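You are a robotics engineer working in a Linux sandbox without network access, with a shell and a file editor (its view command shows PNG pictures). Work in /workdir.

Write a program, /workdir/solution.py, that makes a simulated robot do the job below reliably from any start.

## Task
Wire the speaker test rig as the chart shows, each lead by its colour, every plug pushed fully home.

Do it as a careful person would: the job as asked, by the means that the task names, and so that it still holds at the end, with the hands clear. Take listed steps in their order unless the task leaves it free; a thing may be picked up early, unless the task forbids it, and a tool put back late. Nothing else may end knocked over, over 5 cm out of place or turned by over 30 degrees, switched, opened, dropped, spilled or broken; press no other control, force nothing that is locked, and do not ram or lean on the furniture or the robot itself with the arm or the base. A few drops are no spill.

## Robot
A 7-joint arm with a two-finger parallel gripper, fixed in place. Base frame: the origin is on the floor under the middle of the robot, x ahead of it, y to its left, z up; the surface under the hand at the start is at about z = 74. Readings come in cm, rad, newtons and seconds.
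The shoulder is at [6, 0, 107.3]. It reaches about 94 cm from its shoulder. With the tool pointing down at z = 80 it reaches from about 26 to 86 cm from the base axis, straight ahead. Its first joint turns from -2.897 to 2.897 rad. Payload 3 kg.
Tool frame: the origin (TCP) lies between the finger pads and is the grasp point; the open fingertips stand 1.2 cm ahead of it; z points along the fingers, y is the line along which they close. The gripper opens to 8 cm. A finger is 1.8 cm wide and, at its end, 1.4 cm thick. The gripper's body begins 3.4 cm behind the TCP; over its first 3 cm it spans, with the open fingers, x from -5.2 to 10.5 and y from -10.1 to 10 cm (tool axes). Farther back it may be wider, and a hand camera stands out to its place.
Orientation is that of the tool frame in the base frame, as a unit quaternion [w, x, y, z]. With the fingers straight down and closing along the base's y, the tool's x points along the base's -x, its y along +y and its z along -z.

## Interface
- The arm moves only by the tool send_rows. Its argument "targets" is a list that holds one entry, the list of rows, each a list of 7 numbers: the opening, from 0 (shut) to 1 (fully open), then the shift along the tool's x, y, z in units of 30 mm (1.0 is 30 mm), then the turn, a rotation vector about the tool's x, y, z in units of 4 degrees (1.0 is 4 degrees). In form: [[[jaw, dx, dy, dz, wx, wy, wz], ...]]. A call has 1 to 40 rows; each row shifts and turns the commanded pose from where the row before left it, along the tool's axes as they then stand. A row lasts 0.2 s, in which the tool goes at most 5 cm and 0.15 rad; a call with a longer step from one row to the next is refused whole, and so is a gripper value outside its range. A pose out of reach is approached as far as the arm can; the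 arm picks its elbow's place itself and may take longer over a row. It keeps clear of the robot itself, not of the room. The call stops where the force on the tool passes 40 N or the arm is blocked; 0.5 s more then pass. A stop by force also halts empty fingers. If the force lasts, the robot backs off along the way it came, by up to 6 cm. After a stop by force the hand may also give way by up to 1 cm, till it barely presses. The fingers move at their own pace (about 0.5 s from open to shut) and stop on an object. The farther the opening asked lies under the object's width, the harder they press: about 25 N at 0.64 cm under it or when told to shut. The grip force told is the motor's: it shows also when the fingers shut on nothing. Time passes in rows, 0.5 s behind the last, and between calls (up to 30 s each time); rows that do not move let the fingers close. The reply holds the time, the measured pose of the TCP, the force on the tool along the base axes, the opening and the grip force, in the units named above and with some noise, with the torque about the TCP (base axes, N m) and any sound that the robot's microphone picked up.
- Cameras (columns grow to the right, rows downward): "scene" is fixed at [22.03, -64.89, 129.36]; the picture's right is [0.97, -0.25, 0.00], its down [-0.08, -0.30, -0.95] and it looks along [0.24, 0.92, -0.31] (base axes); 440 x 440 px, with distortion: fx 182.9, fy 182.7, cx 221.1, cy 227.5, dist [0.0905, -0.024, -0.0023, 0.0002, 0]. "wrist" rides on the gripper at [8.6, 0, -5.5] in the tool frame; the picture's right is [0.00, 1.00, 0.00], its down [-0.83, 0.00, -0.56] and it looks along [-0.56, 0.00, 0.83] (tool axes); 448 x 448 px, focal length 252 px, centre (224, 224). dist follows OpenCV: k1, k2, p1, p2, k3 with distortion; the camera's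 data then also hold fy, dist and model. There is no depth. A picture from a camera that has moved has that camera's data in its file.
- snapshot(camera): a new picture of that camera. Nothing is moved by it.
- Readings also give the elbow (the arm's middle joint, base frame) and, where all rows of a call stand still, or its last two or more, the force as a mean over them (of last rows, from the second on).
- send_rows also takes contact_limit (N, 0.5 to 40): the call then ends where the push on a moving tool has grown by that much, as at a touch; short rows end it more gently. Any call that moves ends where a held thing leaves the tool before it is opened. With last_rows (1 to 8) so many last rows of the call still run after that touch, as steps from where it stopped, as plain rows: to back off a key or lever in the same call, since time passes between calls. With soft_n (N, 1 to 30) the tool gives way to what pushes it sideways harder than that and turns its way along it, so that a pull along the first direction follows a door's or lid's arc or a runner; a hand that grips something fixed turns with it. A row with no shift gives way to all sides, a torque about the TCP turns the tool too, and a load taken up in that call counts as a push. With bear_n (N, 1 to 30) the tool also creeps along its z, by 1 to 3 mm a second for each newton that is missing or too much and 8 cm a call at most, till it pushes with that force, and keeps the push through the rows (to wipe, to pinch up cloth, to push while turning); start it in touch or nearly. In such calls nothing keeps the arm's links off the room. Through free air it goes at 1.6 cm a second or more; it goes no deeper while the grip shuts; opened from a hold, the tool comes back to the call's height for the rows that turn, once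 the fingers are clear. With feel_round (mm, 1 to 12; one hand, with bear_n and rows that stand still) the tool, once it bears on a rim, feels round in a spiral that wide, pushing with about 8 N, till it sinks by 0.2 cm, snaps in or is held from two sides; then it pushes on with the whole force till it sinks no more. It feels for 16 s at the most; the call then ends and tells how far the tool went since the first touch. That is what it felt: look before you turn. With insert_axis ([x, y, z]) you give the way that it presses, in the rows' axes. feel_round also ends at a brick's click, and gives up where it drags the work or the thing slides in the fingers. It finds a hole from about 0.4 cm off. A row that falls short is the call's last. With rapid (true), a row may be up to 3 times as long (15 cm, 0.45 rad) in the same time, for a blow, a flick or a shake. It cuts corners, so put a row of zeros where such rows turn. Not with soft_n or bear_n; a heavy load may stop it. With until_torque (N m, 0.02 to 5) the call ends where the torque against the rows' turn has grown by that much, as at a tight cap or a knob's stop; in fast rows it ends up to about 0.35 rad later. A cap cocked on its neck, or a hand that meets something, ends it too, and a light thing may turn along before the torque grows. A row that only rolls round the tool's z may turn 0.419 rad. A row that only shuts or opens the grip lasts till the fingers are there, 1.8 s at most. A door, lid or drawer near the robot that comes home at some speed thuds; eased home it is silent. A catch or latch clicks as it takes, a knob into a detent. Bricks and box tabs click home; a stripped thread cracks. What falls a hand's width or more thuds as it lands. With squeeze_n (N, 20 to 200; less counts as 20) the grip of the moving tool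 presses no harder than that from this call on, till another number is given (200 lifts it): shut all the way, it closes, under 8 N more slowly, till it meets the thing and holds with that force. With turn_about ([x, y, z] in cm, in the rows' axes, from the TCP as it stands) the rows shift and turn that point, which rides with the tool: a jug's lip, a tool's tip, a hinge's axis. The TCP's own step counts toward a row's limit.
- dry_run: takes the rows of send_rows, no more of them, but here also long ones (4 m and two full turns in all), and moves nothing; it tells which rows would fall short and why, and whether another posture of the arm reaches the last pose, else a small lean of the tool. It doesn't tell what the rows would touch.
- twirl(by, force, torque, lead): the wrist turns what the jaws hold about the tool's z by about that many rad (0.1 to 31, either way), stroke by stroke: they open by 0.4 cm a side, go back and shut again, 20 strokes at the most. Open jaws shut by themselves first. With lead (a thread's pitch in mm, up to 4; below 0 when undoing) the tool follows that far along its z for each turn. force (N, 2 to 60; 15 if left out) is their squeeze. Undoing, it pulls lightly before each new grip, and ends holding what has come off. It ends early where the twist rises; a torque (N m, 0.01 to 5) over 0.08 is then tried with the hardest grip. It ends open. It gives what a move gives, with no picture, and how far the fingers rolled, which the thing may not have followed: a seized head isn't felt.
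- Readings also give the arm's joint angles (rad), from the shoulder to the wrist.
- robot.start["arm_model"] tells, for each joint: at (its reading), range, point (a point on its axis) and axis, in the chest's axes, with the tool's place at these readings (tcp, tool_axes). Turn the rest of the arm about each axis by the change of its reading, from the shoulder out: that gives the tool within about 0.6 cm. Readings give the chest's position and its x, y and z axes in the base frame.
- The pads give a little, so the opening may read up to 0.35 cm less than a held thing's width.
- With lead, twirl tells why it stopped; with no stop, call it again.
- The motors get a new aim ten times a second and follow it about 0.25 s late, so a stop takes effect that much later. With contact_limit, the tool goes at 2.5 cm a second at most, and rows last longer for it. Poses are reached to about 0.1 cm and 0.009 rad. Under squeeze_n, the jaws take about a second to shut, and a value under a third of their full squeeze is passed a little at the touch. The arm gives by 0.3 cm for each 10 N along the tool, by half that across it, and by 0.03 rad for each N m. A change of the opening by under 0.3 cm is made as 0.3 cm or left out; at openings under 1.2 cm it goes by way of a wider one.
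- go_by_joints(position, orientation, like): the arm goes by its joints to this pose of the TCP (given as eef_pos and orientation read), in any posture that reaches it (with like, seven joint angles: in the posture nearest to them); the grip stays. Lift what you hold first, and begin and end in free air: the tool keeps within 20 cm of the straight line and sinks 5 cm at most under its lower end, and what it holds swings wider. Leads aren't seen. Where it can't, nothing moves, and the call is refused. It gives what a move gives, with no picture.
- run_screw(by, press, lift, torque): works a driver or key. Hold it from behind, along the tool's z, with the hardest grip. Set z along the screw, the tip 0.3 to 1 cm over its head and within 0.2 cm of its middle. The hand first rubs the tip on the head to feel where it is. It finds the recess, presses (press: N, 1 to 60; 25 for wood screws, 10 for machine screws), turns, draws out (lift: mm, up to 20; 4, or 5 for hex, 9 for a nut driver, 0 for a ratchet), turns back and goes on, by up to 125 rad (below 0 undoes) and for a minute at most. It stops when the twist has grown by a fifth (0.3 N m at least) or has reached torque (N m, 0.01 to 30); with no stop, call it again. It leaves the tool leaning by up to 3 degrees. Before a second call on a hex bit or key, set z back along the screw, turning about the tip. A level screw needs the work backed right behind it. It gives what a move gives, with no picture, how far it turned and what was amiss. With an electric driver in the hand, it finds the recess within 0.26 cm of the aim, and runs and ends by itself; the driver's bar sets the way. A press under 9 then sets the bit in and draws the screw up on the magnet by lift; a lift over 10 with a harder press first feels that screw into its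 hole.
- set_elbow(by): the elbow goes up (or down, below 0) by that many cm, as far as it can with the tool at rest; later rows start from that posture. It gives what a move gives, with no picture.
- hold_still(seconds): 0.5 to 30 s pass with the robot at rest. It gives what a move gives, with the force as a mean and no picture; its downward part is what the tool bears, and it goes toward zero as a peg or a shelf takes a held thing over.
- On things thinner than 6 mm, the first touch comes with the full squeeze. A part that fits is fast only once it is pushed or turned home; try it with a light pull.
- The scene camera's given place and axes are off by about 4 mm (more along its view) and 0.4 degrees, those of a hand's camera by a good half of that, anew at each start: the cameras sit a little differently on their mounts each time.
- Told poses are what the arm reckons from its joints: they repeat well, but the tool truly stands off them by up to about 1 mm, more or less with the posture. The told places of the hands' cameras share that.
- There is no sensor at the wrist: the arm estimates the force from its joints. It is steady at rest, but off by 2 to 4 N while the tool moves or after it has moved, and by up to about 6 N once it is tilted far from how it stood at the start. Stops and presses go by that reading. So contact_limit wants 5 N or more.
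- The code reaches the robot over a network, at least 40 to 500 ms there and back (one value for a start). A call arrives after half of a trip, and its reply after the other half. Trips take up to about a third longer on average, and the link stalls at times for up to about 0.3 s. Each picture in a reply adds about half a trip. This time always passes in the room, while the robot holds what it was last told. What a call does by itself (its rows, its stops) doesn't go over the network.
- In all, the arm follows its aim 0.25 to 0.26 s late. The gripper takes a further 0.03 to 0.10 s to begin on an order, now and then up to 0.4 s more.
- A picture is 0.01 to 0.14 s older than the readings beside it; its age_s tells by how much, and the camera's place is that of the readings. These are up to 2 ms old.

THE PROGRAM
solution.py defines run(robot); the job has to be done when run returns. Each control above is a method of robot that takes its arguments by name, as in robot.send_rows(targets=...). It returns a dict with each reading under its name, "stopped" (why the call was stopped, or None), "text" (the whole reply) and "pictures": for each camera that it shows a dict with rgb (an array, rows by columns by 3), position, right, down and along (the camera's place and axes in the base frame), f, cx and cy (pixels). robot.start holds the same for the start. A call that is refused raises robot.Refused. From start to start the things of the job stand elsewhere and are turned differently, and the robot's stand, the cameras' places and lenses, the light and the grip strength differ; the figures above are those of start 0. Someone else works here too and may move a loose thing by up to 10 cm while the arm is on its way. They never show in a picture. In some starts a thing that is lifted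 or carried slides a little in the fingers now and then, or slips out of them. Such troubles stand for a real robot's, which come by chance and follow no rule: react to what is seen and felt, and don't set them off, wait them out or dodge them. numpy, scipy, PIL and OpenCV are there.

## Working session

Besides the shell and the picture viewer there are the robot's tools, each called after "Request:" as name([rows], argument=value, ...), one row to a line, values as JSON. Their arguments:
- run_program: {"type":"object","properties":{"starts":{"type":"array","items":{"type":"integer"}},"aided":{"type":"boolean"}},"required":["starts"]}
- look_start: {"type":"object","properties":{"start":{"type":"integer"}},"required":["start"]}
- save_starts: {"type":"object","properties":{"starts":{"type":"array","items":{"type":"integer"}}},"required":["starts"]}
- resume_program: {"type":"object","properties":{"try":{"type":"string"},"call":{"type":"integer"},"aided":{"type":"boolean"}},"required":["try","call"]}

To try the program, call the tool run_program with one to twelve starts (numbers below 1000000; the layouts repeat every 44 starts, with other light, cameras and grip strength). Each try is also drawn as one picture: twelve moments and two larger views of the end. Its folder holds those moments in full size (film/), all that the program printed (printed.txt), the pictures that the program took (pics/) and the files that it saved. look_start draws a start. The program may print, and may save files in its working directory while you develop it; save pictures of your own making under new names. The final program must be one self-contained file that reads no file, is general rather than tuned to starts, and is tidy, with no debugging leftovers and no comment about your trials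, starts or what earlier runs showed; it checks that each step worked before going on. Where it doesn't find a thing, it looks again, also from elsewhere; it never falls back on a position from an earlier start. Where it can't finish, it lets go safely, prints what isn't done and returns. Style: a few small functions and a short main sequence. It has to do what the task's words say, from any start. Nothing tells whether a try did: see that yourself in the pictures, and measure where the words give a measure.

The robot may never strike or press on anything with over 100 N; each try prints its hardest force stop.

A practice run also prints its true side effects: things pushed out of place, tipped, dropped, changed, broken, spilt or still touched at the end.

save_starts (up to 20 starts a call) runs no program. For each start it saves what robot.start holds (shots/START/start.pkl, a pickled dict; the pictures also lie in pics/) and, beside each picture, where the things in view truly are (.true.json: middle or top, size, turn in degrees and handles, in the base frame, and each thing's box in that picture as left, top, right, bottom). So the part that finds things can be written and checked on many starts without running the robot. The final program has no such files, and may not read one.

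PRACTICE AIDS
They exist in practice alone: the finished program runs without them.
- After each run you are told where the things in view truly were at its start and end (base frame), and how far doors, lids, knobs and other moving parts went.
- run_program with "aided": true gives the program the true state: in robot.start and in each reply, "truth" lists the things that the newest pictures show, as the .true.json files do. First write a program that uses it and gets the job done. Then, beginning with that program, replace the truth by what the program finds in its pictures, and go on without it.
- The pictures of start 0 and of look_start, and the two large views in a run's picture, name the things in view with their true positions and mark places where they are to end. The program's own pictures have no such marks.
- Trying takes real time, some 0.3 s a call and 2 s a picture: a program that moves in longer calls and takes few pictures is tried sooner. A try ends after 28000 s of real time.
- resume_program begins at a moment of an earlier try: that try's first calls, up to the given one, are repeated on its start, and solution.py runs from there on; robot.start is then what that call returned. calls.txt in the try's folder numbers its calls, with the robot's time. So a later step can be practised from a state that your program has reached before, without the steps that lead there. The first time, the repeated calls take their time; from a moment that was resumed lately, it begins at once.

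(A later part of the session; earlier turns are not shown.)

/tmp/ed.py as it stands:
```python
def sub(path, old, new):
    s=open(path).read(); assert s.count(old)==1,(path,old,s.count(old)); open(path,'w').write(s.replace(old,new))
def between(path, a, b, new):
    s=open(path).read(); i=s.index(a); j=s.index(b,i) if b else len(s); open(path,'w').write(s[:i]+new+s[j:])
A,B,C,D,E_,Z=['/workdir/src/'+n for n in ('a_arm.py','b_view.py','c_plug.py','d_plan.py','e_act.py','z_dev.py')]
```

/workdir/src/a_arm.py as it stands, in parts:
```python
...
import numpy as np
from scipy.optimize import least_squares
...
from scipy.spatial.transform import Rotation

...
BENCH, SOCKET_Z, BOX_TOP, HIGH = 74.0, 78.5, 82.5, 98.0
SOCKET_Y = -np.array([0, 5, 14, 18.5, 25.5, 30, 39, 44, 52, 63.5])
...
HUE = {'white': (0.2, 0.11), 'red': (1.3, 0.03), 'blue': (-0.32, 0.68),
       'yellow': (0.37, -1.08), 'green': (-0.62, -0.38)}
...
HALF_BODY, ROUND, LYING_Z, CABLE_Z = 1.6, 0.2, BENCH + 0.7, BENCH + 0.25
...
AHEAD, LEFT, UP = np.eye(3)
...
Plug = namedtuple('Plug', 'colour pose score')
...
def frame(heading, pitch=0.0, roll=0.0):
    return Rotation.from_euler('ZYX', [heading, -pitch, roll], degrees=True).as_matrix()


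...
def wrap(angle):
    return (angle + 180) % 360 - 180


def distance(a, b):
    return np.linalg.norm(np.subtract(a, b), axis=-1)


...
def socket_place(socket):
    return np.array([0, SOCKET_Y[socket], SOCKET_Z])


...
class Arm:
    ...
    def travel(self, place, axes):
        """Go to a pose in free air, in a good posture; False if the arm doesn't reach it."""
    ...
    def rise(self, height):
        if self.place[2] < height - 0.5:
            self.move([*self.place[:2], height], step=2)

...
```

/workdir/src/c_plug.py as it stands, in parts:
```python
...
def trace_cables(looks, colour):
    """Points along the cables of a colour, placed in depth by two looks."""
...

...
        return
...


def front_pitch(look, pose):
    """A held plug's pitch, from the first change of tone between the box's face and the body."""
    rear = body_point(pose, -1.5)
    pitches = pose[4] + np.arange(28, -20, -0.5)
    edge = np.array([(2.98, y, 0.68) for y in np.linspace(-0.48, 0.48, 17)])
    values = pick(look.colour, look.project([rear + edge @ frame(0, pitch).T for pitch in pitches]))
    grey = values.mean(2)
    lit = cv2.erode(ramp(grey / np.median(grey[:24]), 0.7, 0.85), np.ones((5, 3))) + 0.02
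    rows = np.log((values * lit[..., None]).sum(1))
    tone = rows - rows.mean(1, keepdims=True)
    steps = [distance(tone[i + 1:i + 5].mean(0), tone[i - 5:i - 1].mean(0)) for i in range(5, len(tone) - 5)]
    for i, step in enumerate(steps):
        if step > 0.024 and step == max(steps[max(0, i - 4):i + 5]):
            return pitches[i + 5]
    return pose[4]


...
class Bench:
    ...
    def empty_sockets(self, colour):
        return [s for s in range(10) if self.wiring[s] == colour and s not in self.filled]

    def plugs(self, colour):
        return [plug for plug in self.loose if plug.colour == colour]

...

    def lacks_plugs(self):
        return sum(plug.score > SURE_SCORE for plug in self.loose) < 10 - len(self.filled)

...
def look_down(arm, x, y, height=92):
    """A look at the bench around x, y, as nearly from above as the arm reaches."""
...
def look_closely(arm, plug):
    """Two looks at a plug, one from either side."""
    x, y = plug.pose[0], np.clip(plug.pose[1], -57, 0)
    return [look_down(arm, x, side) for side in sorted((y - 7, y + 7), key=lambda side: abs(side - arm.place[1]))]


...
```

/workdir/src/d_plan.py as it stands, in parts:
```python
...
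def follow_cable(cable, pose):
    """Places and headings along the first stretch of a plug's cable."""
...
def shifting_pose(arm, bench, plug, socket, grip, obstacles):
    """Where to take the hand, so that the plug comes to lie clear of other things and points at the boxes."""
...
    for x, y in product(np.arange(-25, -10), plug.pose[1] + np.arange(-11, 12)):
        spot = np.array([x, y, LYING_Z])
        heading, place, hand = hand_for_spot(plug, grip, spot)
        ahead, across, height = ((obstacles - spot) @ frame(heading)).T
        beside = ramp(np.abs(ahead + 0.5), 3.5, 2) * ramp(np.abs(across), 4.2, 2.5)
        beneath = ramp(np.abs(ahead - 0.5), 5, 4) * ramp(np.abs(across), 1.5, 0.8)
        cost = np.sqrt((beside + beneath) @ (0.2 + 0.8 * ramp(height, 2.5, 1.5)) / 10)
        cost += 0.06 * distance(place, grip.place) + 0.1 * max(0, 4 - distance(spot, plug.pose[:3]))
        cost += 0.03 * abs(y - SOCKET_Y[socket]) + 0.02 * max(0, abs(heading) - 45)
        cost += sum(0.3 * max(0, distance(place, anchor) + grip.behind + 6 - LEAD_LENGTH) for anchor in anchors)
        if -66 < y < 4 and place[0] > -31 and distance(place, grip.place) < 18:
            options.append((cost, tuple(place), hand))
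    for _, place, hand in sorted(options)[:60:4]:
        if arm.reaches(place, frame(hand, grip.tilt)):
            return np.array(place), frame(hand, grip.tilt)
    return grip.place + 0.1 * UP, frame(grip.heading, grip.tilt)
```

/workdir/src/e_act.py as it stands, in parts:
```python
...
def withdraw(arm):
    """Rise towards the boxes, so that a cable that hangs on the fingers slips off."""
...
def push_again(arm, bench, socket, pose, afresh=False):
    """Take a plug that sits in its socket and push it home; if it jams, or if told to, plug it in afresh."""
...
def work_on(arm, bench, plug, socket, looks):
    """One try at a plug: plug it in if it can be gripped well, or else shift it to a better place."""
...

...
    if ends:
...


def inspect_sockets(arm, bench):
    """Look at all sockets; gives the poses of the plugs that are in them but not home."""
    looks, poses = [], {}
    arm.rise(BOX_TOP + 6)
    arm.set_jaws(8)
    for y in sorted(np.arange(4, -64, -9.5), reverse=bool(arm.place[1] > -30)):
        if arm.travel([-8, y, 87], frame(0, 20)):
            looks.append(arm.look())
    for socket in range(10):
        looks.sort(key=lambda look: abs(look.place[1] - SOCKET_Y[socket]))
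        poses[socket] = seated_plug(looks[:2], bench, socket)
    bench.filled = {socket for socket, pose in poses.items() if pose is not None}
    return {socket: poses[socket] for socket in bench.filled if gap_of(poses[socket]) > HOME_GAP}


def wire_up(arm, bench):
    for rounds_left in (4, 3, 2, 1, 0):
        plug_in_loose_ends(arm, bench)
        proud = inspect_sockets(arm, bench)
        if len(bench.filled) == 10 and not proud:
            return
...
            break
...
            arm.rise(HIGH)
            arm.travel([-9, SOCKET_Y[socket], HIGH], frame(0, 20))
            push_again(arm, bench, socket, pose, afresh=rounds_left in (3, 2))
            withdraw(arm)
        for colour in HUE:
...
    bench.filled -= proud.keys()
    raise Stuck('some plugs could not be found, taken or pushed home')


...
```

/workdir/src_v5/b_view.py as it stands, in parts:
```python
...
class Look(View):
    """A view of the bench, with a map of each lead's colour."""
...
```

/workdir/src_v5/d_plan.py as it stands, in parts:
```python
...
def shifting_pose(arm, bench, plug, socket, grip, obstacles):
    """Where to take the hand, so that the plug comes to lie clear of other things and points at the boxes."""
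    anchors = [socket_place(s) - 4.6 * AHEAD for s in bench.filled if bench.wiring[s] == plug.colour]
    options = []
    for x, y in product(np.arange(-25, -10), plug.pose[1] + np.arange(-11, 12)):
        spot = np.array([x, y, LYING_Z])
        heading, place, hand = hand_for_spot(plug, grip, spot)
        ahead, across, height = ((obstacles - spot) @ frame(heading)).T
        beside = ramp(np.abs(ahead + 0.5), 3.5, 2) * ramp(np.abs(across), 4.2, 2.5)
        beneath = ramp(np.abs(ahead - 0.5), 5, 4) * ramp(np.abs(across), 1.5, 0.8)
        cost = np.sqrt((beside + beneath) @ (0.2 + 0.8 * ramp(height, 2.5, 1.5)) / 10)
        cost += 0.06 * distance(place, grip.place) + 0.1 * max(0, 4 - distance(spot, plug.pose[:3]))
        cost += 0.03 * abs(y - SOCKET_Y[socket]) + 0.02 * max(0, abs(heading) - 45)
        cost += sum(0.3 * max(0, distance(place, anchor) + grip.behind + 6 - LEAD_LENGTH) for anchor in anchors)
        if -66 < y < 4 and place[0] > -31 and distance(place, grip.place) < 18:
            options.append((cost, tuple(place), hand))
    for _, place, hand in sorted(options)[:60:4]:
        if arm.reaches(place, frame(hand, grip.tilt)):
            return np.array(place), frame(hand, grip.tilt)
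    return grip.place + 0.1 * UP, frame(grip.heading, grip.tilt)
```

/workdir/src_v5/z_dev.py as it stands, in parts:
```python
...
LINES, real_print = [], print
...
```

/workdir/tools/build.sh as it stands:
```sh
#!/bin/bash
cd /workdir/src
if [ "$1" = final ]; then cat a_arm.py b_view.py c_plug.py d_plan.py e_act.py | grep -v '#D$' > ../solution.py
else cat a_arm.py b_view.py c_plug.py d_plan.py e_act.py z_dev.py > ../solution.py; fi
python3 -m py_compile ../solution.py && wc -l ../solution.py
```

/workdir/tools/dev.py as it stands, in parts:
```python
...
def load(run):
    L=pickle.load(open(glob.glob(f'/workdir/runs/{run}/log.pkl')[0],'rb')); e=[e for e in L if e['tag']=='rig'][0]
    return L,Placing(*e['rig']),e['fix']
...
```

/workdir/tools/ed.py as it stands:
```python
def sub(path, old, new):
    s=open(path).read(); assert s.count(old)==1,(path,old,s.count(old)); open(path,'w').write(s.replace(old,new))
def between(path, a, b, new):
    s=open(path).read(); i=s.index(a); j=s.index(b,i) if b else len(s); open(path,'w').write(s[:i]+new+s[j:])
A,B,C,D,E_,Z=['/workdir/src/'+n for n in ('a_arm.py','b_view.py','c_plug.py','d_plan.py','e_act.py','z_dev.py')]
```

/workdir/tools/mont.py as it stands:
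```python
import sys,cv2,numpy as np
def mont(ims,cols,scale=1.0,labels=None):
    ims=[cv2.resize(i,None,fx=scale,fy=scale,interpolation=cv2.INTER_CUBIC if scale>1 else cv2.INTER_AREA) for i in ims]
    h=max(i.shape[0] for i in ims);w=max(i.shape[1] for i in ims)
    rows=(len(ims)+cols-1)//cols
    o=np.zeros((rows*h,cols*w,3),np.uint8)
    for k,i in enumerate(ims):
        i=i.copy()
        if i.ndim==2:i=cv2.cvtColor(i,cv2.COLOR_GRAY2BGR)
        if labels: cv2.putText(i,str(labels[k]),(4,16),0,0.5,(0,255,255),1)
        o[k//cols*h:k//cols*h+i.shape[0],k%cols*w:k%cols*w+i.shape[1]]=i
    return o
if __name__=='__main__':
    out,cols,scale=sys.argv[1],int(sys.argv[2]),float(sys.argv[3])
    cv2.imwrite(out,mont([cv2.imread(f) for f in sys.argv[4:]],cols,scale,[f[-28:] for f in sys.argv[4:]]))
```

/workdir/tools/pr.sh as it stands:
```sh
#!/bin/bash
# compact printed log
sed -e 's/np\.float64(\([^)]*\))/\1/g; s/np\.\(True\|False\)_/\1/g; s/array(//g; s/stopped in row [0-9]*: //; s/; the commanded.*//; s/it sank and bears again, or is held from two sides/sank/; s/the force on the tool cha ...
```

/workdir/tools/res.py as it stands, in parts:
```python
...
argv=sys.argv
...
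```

View /workdir/v/a.png

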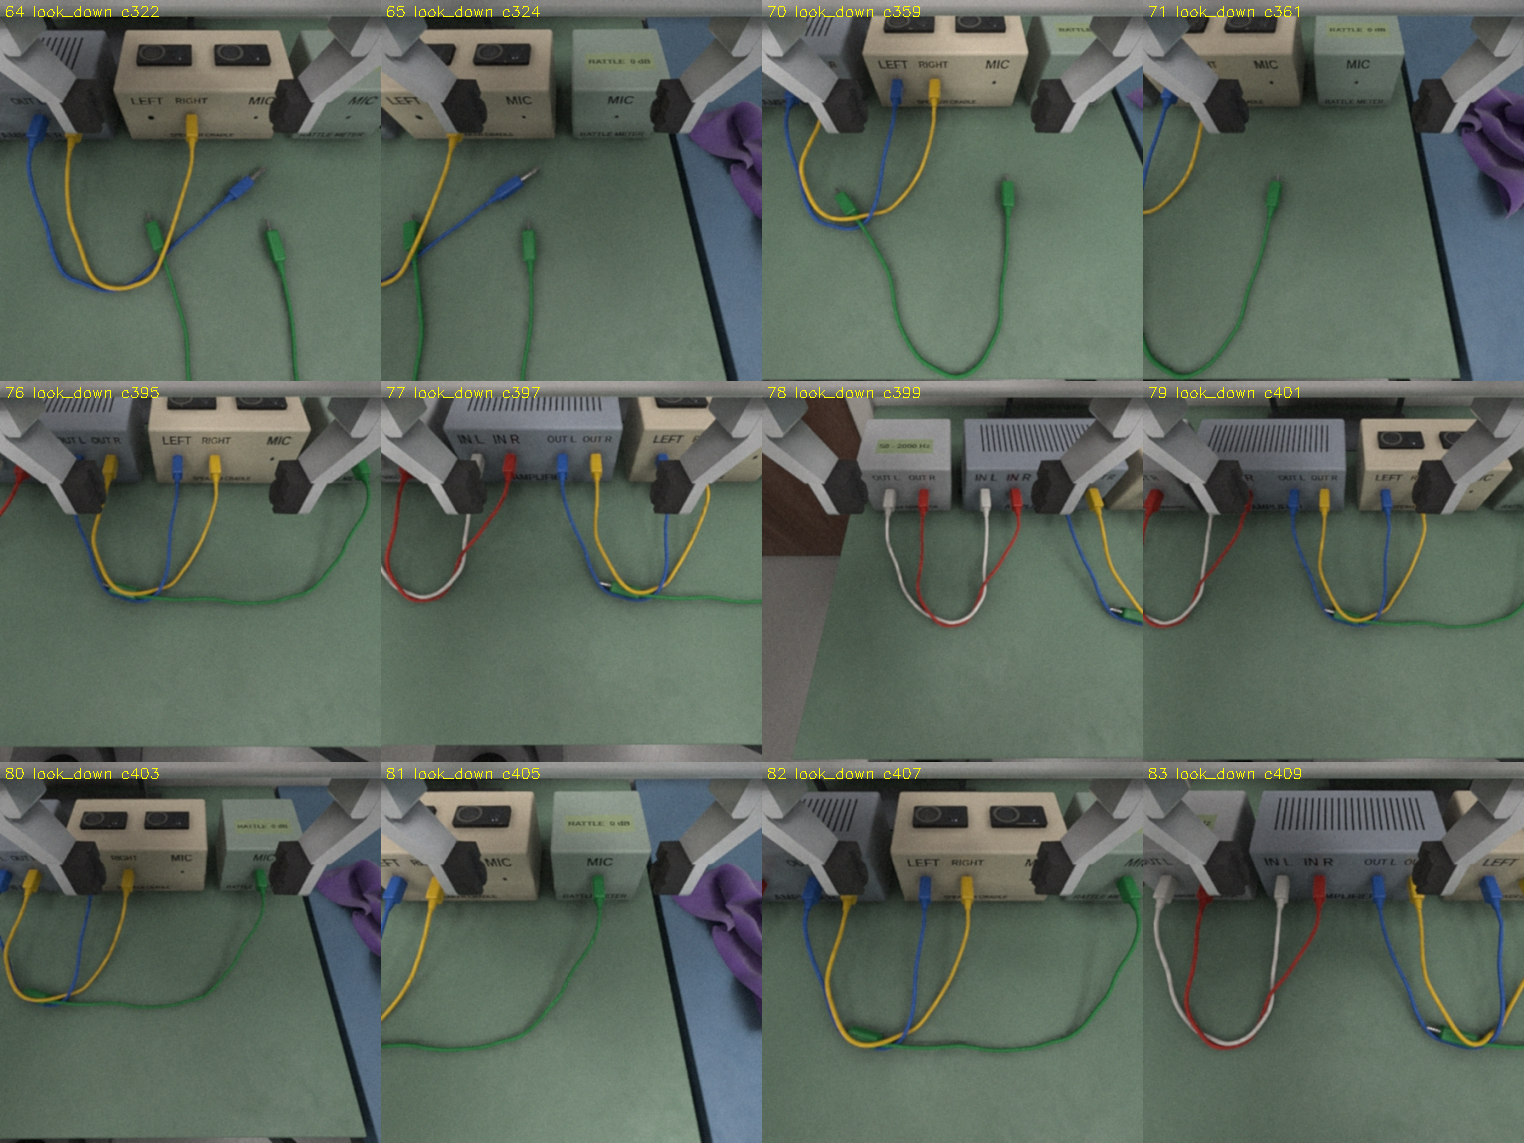

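```bash
cd /workdir && rm -rf src_v5 && cp -r src src_v5 && python3 - <<'E'
exec(open('tools/ed.py').read())
sub(A,"from scipy.optimize import least_squares\n","from scipy.optimize import least_squares\nfrom scipy.sparse.csgraph import shortest_path\n")
sub(C,"def front_pitch(look, pose):",'''def cable_ends(cable):
    """Rough poses of plugs at both ends of the longest run through a cable's points."""
    points = np.unique(np.round(cable[:, :2] * 2), axis=0) / 2
    gaps = distance(points[:, None], points)
    lengths = np.nan_to_num(shortest_path(np.where(gaps < 2.5, gaps, 0)), posinf=-1)
    if lengths.max(initial=0) < 12:
        return
    for end in np.unravel_index(lengths.argmax(), lengths.shape):
        body, neck = (points[np.abs(lengths[end] - behind) <= 1.5].mean(0) for behind in (1.5, 4.5))
        yield np.array([*body, LYING_Z, np.degrees(np.arctan2(*(body - neck)[::-1])), 0, 0])


def front_pitch(look, pose):''')
sub(E_,"def inspect_sockets(arm, bench):",'''def uncover(arm, bench, socket):
    """Pull a plug that other leads hide into the open, by the free end of its cable."""
    colour = bench.wiring[socket]
    looks = [look_down(arm, -14, SOCKET_Y[socket] + side, 96) for side in (11, -11)]
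    ends = sorted(cable_ends(trace_cables(looks, colour)),
                  key=lambda end: sum(distance(end[:3], anchor) for anchor in bench.anchors(colour)))
    if ends:
        plug, bench.held_back[socket] = Plug(colour, ends[-1], 0), 'body'
        work_on(arm, bench, plug, socket, look_closely(arm, plug))


def inspect_sockets(arm, bench):''')
sub(C,"    def lacks_plugs(self):",'''    def anchors(self, colour):
        """Where a lead's cable leaves the plugs that are in their sockets."""
        return [socket_place(s) - 4.6 * AHEAD for s in self.filled if self.wiring[s] == colour]

    def lacks_plugs(self):''')
sub(D,"    anchors = [socket_place(s) - 4.6 * AHEAD for s in bench.filled if bench.wiring[s] == plug.colour]\n    options = []\n","    anchors, options = bench.anchors(plug.colour), []\n")
sub(E_,'''        if len(bench.filled) == 10 and not proud:
            return
        for socket, pose in proud.items() if rounds_left else ():
            arm.rise(HIGH)
            arm.travel([-9, SOCKET_Y[socket], HIGH], frame(0, 20))
            push_again(arm, bench, socket, pose, afresh=rounds_left in (3, 2))
            withdraw(arm)
''','''        if len(bench.filled) == 10 and not proud:
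            return
        if not rounds_left:
            break
        for socket, pose in proud.items():
            arm.rise(HIGH)
            arm.travel([-9, SOCKET_Y[socket], HIGH], frame(0, 20))
            push_again(arm, bench, socket, pose, afresh=rounds_left in (3, 2))
            withdraw(arm)
        for colour in HUE:
            if bench.empty_sockets(colour) and not bench.plugs(colour):
                uncover(arm, bench, bench.empty_sockets(colour)[0])
''')
E
bash tools/build.sh && cat tools/dev.py tools/res.py && cat > tools/ends.py <<'E'
exec(open('/workdir/tools/dev.py').read())
import glob,time
print=real_print
W=['white','red','white','red','blue','yellow','blue','yellow','green','green']
for d in sys.argv[1:]:
  for run in sorted(glob.glob('/workdir/runs/'+d+'*')):
    run=run.split('/')[-1]
    try: L,rig,fix=load(run)
    except Exception: continue
    filled=set(); out=[]
    for k,e in enumerate(L):
        if e['tag']=='plan':
            last=e; plug=Plug(*e['plug']); anch=[socket_place(s)-4.6*AHEAD for s in filled if W[s]==plug.colour]
            if anch:
                looks=[Look(L[j]['pic'],fix,rig) for j in (k-2,k-1)]
                ends=sorted(cable_ends(trace_cables(looks,plug.colour)),key=lambda end: sum(distance(end[:3],a) for a in anch))
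                if not ends: out.append(f'{k}:{plug.colour[0]} none'); continue
                dd=distance(ends[-1][:2],plug.pose[:2]); dh=wrap(ends[-1][3]-plug.pose[3])
                out.append('%d:%s %.1f %d%s'%(k,plug.colour[0],dd,dh,' !!' if dd>2.5 or abs(dh)>40 else ''))
        if e['tag']=='make_sure': filled.add(last['socket'])
    print(run,' | '.join(out))
E
python3 tools/ends.py 037 036 2>&1 | tail -30
python3 - <<'E'
exec(open('/workdir/tools/dev.py').read())
L,rig,fix=load('037_start146')
for a,b in ((76,77),(79,80),(82,83)):
    looks=[Look(L[j]['pic'],fix,rig) for j in (a,b)]
    c=trace_cables(looks,'green'); ends=list(cable_ends(c)); real_print([e.round(1) for e in ends],[len(follow_cable(c,e)) for e in ends])
real_print(list(cable_ends(np.zeros((0,3)))), list(cable_ends(np.zeros((1,3)))))
E
```

```text
1262 ../solution.py
import sys,time,os,glob; sys.path.insert(0,'/workdir/tools')
exec(open('/workdir/solution.py').read())
from mont import mont
def load(run):
    L=pickle.load(open(glob.glob(f'/workdir/runs/{run}/log.pkl')[0],'rb')); e=[e for e in L if e['tag']=='rig'][0]
    return L,Placing(*e['rig']),e['fix']
def rot_of(r):
    w,x,y,z=r['orientation']; return Rotation.from_quat([x,y,z,w]).as_matrix()
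BGR={'white':(255,255,255),'red':(0,0,255),'blue':(255,80,0),'yellow':(0,230,255),'green':(0,200,0)}
def truths(e,rig):
    out=[]
    for t in e['truth'] or []:
        if 'plug' in t['name']:
            c=t['name'].split()[0]; h=wrap(t['yaw']+90-rig.heading); m=rig.from_base(t['centre'])
            out.append((c,m+frame(h)[:,0]*(t['size'][2]/2-(1.4 if c=='green' else 3)-1.6),h,t['tilt']))
    return out
def upright(e): return e['pic']['rgb'][::-1,::-1,::-1].copy()
"""res.py RUN filled-digits [snagged digits] [extra code]: append a resume hook to the dev build"""
import subprocess,sys
subprocess.run(['/workdir/tools/build.sh'])
argv=sys.argv
exec(open('/workdir/tools/dev.py').read())
L,rig,fix=load(argv[1])
open('/workdir/solution.py','a').write(f'''
def locate_rig(arm): arm.rig, arm.mount = Placing(*{[float(v) for v in (*rig.origin[:2],rig.heading)]}), np.array({[float(v) for v in fix]}); arm.width = 8
def read_chart(arm): return ['white','red','white','red','blue','yellow','blue','yellow','green','green']
_init = Bench.__init__
def _i(s): _init(s); s.filled = set(map(int, "{argv[2]}")); s.held_back = {{int(k): "cable" for k in "{argv[3] if len(argv)>3 else ''}"}}
Bench.__init__ = _i
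{argv[4] if len(argv)>4 else ''}
''')
037_start103 25:w 0.4 0 | 31:r 13.5 -168 !! | 43:g 0.1 0 | 55:y 0.5 -1 | 67:b 0.3 3
037_start121 20:r 0.2 -4 | 35:y 0.0 -2 | 50:w 0.4 1 | 54:w 0.5 0 | 58:w 1.2 0 | 70:b 0.2 0 | 83:g 0.1 -1
037_start126 19:y 0.3 0 | 33:w 0.6 1 | 45:r 0.3 0 | 57:b 0.7 10 | 69:g 0.4 0
037_start129 28:w 0.9 0 | 34:r 0.1 -2 | 38:r 0.2 0 | 50:y 0.1 0 | 66:b 0.1 0 | 78:g 0.0 -1
037_start146 25:w 0.7 1 | 37:r 0.2 0 | 60:y 0.3 -3 | 66:b 20.4 -65 !!
037_start152 25:r 0.2 1 | 34:w 0.9 0 | 38:w 0.9 2 | 50:y 0.1 0 | 68:b 0.8 20 | 75:b 0.1 1 | 87:g 0.3 -1
037_start169 19:w 0.2 0 | 31:y 0.2 -1 | 43:r 0.1 0 | 61:b 0.4 2 | 73:g 0.4 0
037_start170 21:y 0.1 0 | 37:w 0.5 -1 | 49:r 0.2 0 | 65:b 0.2 -1 | 77:g 0.3 0
037_start82 20:r 0.1 1 | 37:y 0.3 -1 | 53:w 0.3 1 | 65:b 0.2 1 | 77:g 0.2 0
037_start97 28:w 0.7 2 | 41:r 0.0 2 | 53:g 0.4 -1 | 73:y 0.4 1 | 79:b 0.3 1
036_start102 38:r 0.2 1 | 66:y 0.1 -2 | 72:b 0.3 -2 | 84:g 0.5 0 | 88:g 0.1 0 | 101:w 1.4 0
036_start104 28:w 0.3 0 | 34:r 0.4 1 | 54:y 0.2 0 | 66:b 0.3 0 | 79:g 0.3 -3
036_start108 25:r 0.3 0 | 34:w 0.5 0 | 38:w 1.0 2 | 44:w 0.8 2 | 56:y 0.1 0 | 74:b 0.5 10 | 81:b 0.3 4 | 93:g 0.2 0
036_start119 25:r 0.3 0 | 44:y 0.1 2 | 50:w 1.1 0 | 56:w 0.5 -1 | 75:b 0.3 -6 | 87:g 0.2 0
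036_start120 25:r 0.2 -2 | 32:w 14.6 -175 !! | 47:y 0.1 0 | 59:b 0.7 23 | 64:b 0.2 0 | 76:g 0.1 -4
036_start122 25:r 0.2 -1 | 31:w 15.6 177 !! | 43:y 16.8 103 !! | 55:b 0.3 2 | 67:g 0.2 -2
036_start125 19:w 0.2 0 | 31:y 0.1 0 | 43:r 0.6 0 | 64:b 0.4 1 | 68:b 0.2 0 | 72:b 0.2 0 | 76:b 0.3 1 | 88:g 0.1 0
036_start82 20:r 0.1 0 | 32:y 0.2 -1 | 92:w 0.9 1 | 130:g 0.2 0
036_start83 19:w 0.1 2 | 43:b 0.2 -2 | 49:y 0.3 -1 | 61:r 0.3 0 | 65:r 0.2 -1 | 77:g 0.2 -1
036_start84 19:r 0.2 -2 | 31:w 0.7 0 | 49:y 0.2 -3 | 55:b 0.3 0 | 67:g 0.4 -1
036_start85 29:w 0.8 3 | 35:r 0.1 1 | 39:r 0.1 -1 | 64:y 0.1 1 | 83:b 0.2 0 | 95:g 0.1 0
036_start87 23:r 0.2 -2 | 38:w 0.4 0 | 50:y 0.1 1 | 62:b 0.4 0 | 74:g 0.3 -5
[array([-18.6, -36.3,  74.7,  82.5,   0. ,   0. ]), array([ -8.7, -63.7,  74.7, -41.6,   0. ,   0. ])] [15, 15]
[array([-17.8, -34. ,  74.7,  74.4,   0. ,   0. ]), array([ -3.9, -64.7,  74.7, -22.8,   0. ,   0. ])] [15, 15]
[array([ -2. , -67.8,  74.7, -16.6,   0. ,   0. ]), array([-17.6, -32.8,  74.7,  74.7,   0. ,   0. ])] [15, 15]
[] []
```

```bash
cd /workdir && cat > tools/ends2.py <<'E'
exec(open('/workdir/tools/dev.py').read())
import glob,time
print=real_print
W=['white','red','white','red','blue','yellow','blue','yellow','green','green']
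data=[]
for d in sys.argv[1:]:
  for run in sorted(glob.glob('/workdir/runs/'+d+'*')):
    run=run.split('/')[-1]
    try: L,rig,fix=load(run)
    except Exception: continue
    filled=set()
    for k,e in enumerate(L):
        if e['tag']=='plan':
            last=e; plug=Plug(*e['plug']); anch=[socket_place(s)-4.6*AHEAD for s in filled if W[s]==plug.colour]
            if anch:
                looks=[Look(L[j]['pic'],fix,rig) for j in (k-2,k-1)]
                data.append((run,k,plug.colour,plug.pose,anch,trace_cables(looks,plug.colour)))
        if e['tag']=='make_sure': filled.add(last['socket'])
pickle.dump(data,open('/tmp/ends.pkl','wb'))
E
python3 tools/ends2.py 037 036 035 033 && python3 - <<'E'
exec(open('/workdir/tools/dev.py').read())
print=real_print
data=pickle.load(open('/tmp/ends.pkl','rb'))
def ce(cable,G):
    points = np.unique(np.round(cable[:, :2] * 2), axis=0) / 2
    gaps = distance(points[:, None], points)
    lengths = np.nan_to_num(shortest_path(np.where(gaps < G, gaps, 0)), posinf=-1)
    if lengths.max(initial=0) < 12: return
    for end in np.unravel_index(lengths.argmax(), lengths.shape):
        order=points[np.argsort(np.where(lengths[end]<0,99,lengths[end]))]
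        body, neck = (points[np.abs(lengths[end] - behind) <= w].mean(0) for behind,w in ((1.5,1.5), (4.5,max(1.5,G/2))))
        yield np.array([*body, LYING_Z, np.degrees(np.arctan2(*(body - neck)[::-1])), 0, 0])
for G in (2.5,3,3.5,4,5,6):
    bad=[]
    for run,k,c,pose,anch,cable in data:
        ends=sorted(ce(cable,G),key=lambda end: sum(distance(end[:3],a) for a in anch))
        if not ends or distance(ends[-1][:2],pose[:2])>2.5 or abs(wrap(ends[-1][3]-pose[3]))>40:
            other= ends and distance(ends[0][:2],pose[:2])<2.5
            bad.append(f"{run[:3]}_{run[9:]}:{k}{c[0]}{'(other end)' if other else ''}")
    print(G,len(bad),len(data),bad)
E
```

```text
2.5 15 256 ['037_103:31r', '037_146:66b', '036_120:32w', '036_122:31w', '036_122:43y(other end)', '035_75:88g', '035_76:31w', '035_76:44y(other end)', '035_78:34w', '035_78:38w', '033_105:59g(other end)', '033_62:35r', '033_62:53y', '033_63:52y(other end)', '033_63:58b']
3 11 256 ['037_103:31r', '037_146:66b', '036_120:32w', '036_122:31w(other end)', '035_75:88g', '035_76:31w', '035_78:34w(other end)', '035_78:38w(other end)', '033_62:35r', '033_63:52y(other end)', '033_63:58b']
3.5 10 256 ['037_103:31r', '037_146:66b', '036_120:32w', '036_122:31w(other end)', '035_75:88g', '035_76:31w', '035_78:34w(other end)', '035_78:38w(other end)', '033_63:52y(other end)', '033_63:58b']
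4 9 256 ['037_103:31r', '037_146:66b', '036_120:32w', '036_122:31w(other end)', '035_75:88g', '035_76:31w', '035_78:34w(other end)', '035_78:38w(other end)', '033_63:58b']
5 12 256 ['037_103:31r', '037_129:38r', '036_120:32w', '036_122:31w', '035_67:49y', '035_75:88g', '035_75:93g', '035_76:31w', '035_78:34w(other end)', '035_78:38w(other end)', '035_78:42w', '033_63:58b']
6 23 256 ['037_103:31r', '037_129:38r', '037_146:60y', '036_102:66y', '036_120:32w', '036_122:31w', '036_85:39r', '036_87:50y', '035_65:35r(other end)', '035_67:49y', '035_70:46y', '035_75:88g', '035_75:93g', '035_76:31w', '035_78:34w(other end)', '035_78:38w(other end)', '035_78:42w', '035_79:53y', '033_58:69y', '033_62:35r', '033_62:53y', '033_63:52y', '033_63:58b']
```

```bash
cd /workdir && python3 - <<'E'
exec(open('tools/ed.py').read())
sub(C,"np.where(gaps < 2.5, gaps, 0)), posinf=-1)","np.where(gaps < 3.6, gaps, 0)), posinf=-1)")
sub(C,"points[np.abs(lengths[end] - behind) <= 1.5].mean(0) for behind in (1.5, 4.5))","points[(0 <= lengths[end]) & (lengths[end] < behind)].mean(0) for behind in (3, 7))")
E
bash tools/build.sh && python3 - <<'E'
exec(open('/workdir/tools/dev.py').read())
print=real_print
data=pickle.load(open('/tmp/ends.pkl','rb')); bad=0
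for run,k,c,pose,anch,cable in data:
    ends=sorted(cable_ends(cable),key=lambda end: sum(distance(end[:3],a) for a in anch))
    bad+= not ends or distance(ends[-1][:2],pose[:2])>2.5 or abs(wrap(ends[-1][3]-pose[3]))>40
print(bad,len(data))
E
grep -n "" runs/037_start146/calls.txt | sed -n 388,398p | cut -c1-200; python3 tools/res.py 037_start146 012345679; tail -12 solution.py
```

```text
1262 ../solution.py
9 256
388:388 643.6 s send_rows
389:389 644.7 s send_rows
390:390 646.5 s send_rows
391:391 646.7 s snapshot
392:392 653.9 s send_rows
393:393 655.4 s send_rows
394:394 658.2 s go_by_joints
395:395 658.3 s snapshot
396:396 660.1 s go_by_joints
397:397 660.2 s snapshot
398:398 662.1 s go_by_joints
1262 ../solution.py
        print('   truth centre', (arm.rig.from_base(t['centre']) - socket_place(socket) + AHEAD * (t['size'][2] / 2 + 0.4)).round(2), t['tilt'], round(wrap(t['yaw'] + 90 - arm.rig.heading)))
LINES, real_print = [], print
def print(*a):
    LINES.append(' '.join(map(str, a)) + '\n')
    if str(a[0]).startswith(('All ten', 'Not done', 'calls')): real_print(*a)

def locate_rig(arm): arm.rig, arm.mount = Placing(*[59.08819731707934, 0.9866556083347462, -0.05140158624175808]), np.array([-0.23145149061076234, 0.1492528357799308, 0.1314463871797706, -0.002906943456038843, 0.0021946723268543556, 0.0015438300794049999]); arm.width = 8
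def read_chart(arm): return ['white','red','white','red','blue','yellow','blue','yellow','green','green']
_init = Bench.__init__
def _i(s): _init(s); s.filled = set(map(int, "012345679")); s.held_back = {int(k): "cable" for k in ""}
Bench.__init__ = _i
```

Request:
resume_program(try="037_start146", call=393)

```text
start 146: the program ran to its end; ended at 951 s after 201 calls; force stops 0; side effects: none; picture: runs/038_start146/film.png
truly, at the start (base frame, cm): white lead middle [36.5, -19.7, 74.3]; white plug middle [48.5, -15.1, 74.7], turned -85.0 degrees; white plug middle [49.1, -22.1, 74.7], turned -85.0 degrees; red lead middle [42.2, 1.5, 74.3]; red plug middle [54.3, 5.9, 74.7], turned -86.0 degrees; red plug middle [54.8, -1.1, 74.7], turned -86.0 degrees; blue lead middle [40.5, -47.6, 74.3]; blue plug middle [52.6, -43.3, 74.7], turned -85.0 degrees; blue plug middle [53.2, -50.3, 74.7], turned -90.0 degrees; yellow lead middle [42.3, -32.1, 74.3]; yellow plug middle [54.4, -27.8, 74.7], turned -86.0 degrees; yellow plug middle [54.9, -34.8, 74.7], turned -86.0 degrees; green lead middle [32.0, -51.6, 74.4]; green plug middle [42.3, -45.3, 74.7], turned -74.0 degrees; green plug middle [44.1, -52.2, 74.7], turned -78.0 degrees
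truly, at the end (base frame, cm): white lead middle [46.5, -6.6, 76.0]; white plug middle [58.2, 1.0, 78.5], turned -90.0 degrees; white plug middle [58.2, -13.0, 78.5], turned -90.0 degrees; red lead middle [46.6, -9.2, 76.5]; red plug middle [58.2, -4.0, 78.5], turned -90.0 degrees; red plug middle [58.2, -17.5, 78.5], turned -90.0 degrees; blue lead middle [46.6, -33.0, 76.2]; blue plug middle [58.2, -24.5, 78.5], turned -89.0 degrees; yellow lead middle [46.4, -35.4, 76.3]; green lead middle [46.4, -58.0, 76.3]
truly, parts that move: door lever turns from 0 (shut) to 40 (open) degrees: -0 at the start, -0 to -0 on the way, -0 at the end
All ten plugs are home.
calls 200 pictures 69 time 943.7
```

```bash
cd /workdir && bash tools/pr.sh 038_start146 | cut -c1-200 | grep -v "^ gap" ; bash tools/pr.sh 038_start146 | grep "^ gap" | tail -11; bash tools/build.sh
```

```text
== 25 green 8 [-17.4 -33.3 74.7 71.3 0. 0. ] cost 1.58 at [-9.5 -1.9 0.6] head 91 tilt 8 w 2.2 side 0.0 CABLE score 0.0
 above [-0.03 0.09 0. -0.87 -0.01 -0.18] 0.06
 short 0.12
 opening 0.26 force 34
 put down at [-29.1 -52.8 75.4]
 [60] stop in ['move', 'creep', 'put_down', 'work_on']: contact
 NOT PLUGGED
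== 55 green 8 [-17.1 -36.4 74.7 66.1 0. 0. ] cost 1.45 at [-5.9 -0.5 0.8] head 75 tilt 8 w 2.2 side 0.0 CABLE score 0.0
 above [-0.26 -0.03 -0. 3.84 0.3 1.14] 0.35
 short 0.03
 opening 0.26 force 34
 put down at [-28.5 -46.3 75.4]
 NOT PLUGGED
== 62 green 8 [-25.9 -42.6 74.8 80.9 -1.3 -10.6] cost 0.11 at [-0.5 0. 0.9] head 81 tilt 15 w 3.0 side -1.0 fit score 4.2
 above [ 0.12 -0.11 -0.01 1.91 0.05 6.17] 0.56
 short 0.08
 opening 1.33 force 22
 lift at [1. 0.9]
 held [ 0.58 -0.05 -1.34 0.07 -13.72 -0.01] 0.74 guess [ 0.3 -0. -1.04 0. -15. 0. ] front -14.2
 hole [ 0. -0.01 -0.01]
 feel [ 1.15 -0.02 0.01] sank
 push 26.1, past home 0.19
All ten plugs are home.
calls 200 pictures 69 time 943.7
 gap 8 green 0.10 share 0.63 dy 0.05 pitch -0 roll 3 1
 gap 0 white 0.12 share 0.86 dy -0.00 pitch 0 roll 0 2
 gap 1 red 0.07 share 0.75 dy -0.01 pitch -0 roll -1 2
 gap 2 white 0.10 share 0.81 dy -0.02 pitch 0 roll 0 2
 gap 3 red 0.06 share 0.80 dy 0.02 pitch -0 roll 6 2
 gap 4 blue 0.13 share 0.82 dy -0.03 pitch -0 roll -2 2
 gap 5 yellow 0.11 share 0.73 dy 0.00 pitch 0 roll 7 2
 gap 6 blue 0.11 share 0.66 dy 0.00 pitch -0 roll 6 2
 gap 7 yellow 0.08 share 0.78 dy 0.03 pitch -0 roll 5 2
 gap 8 green 0.07 share 0.75 dy 0.01 pitch -0 roll 6 2
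 gap 9 green 0.04 share 0.77 dy 0.01 pitch -0 roll -7 2
1262 ../solution.py
```

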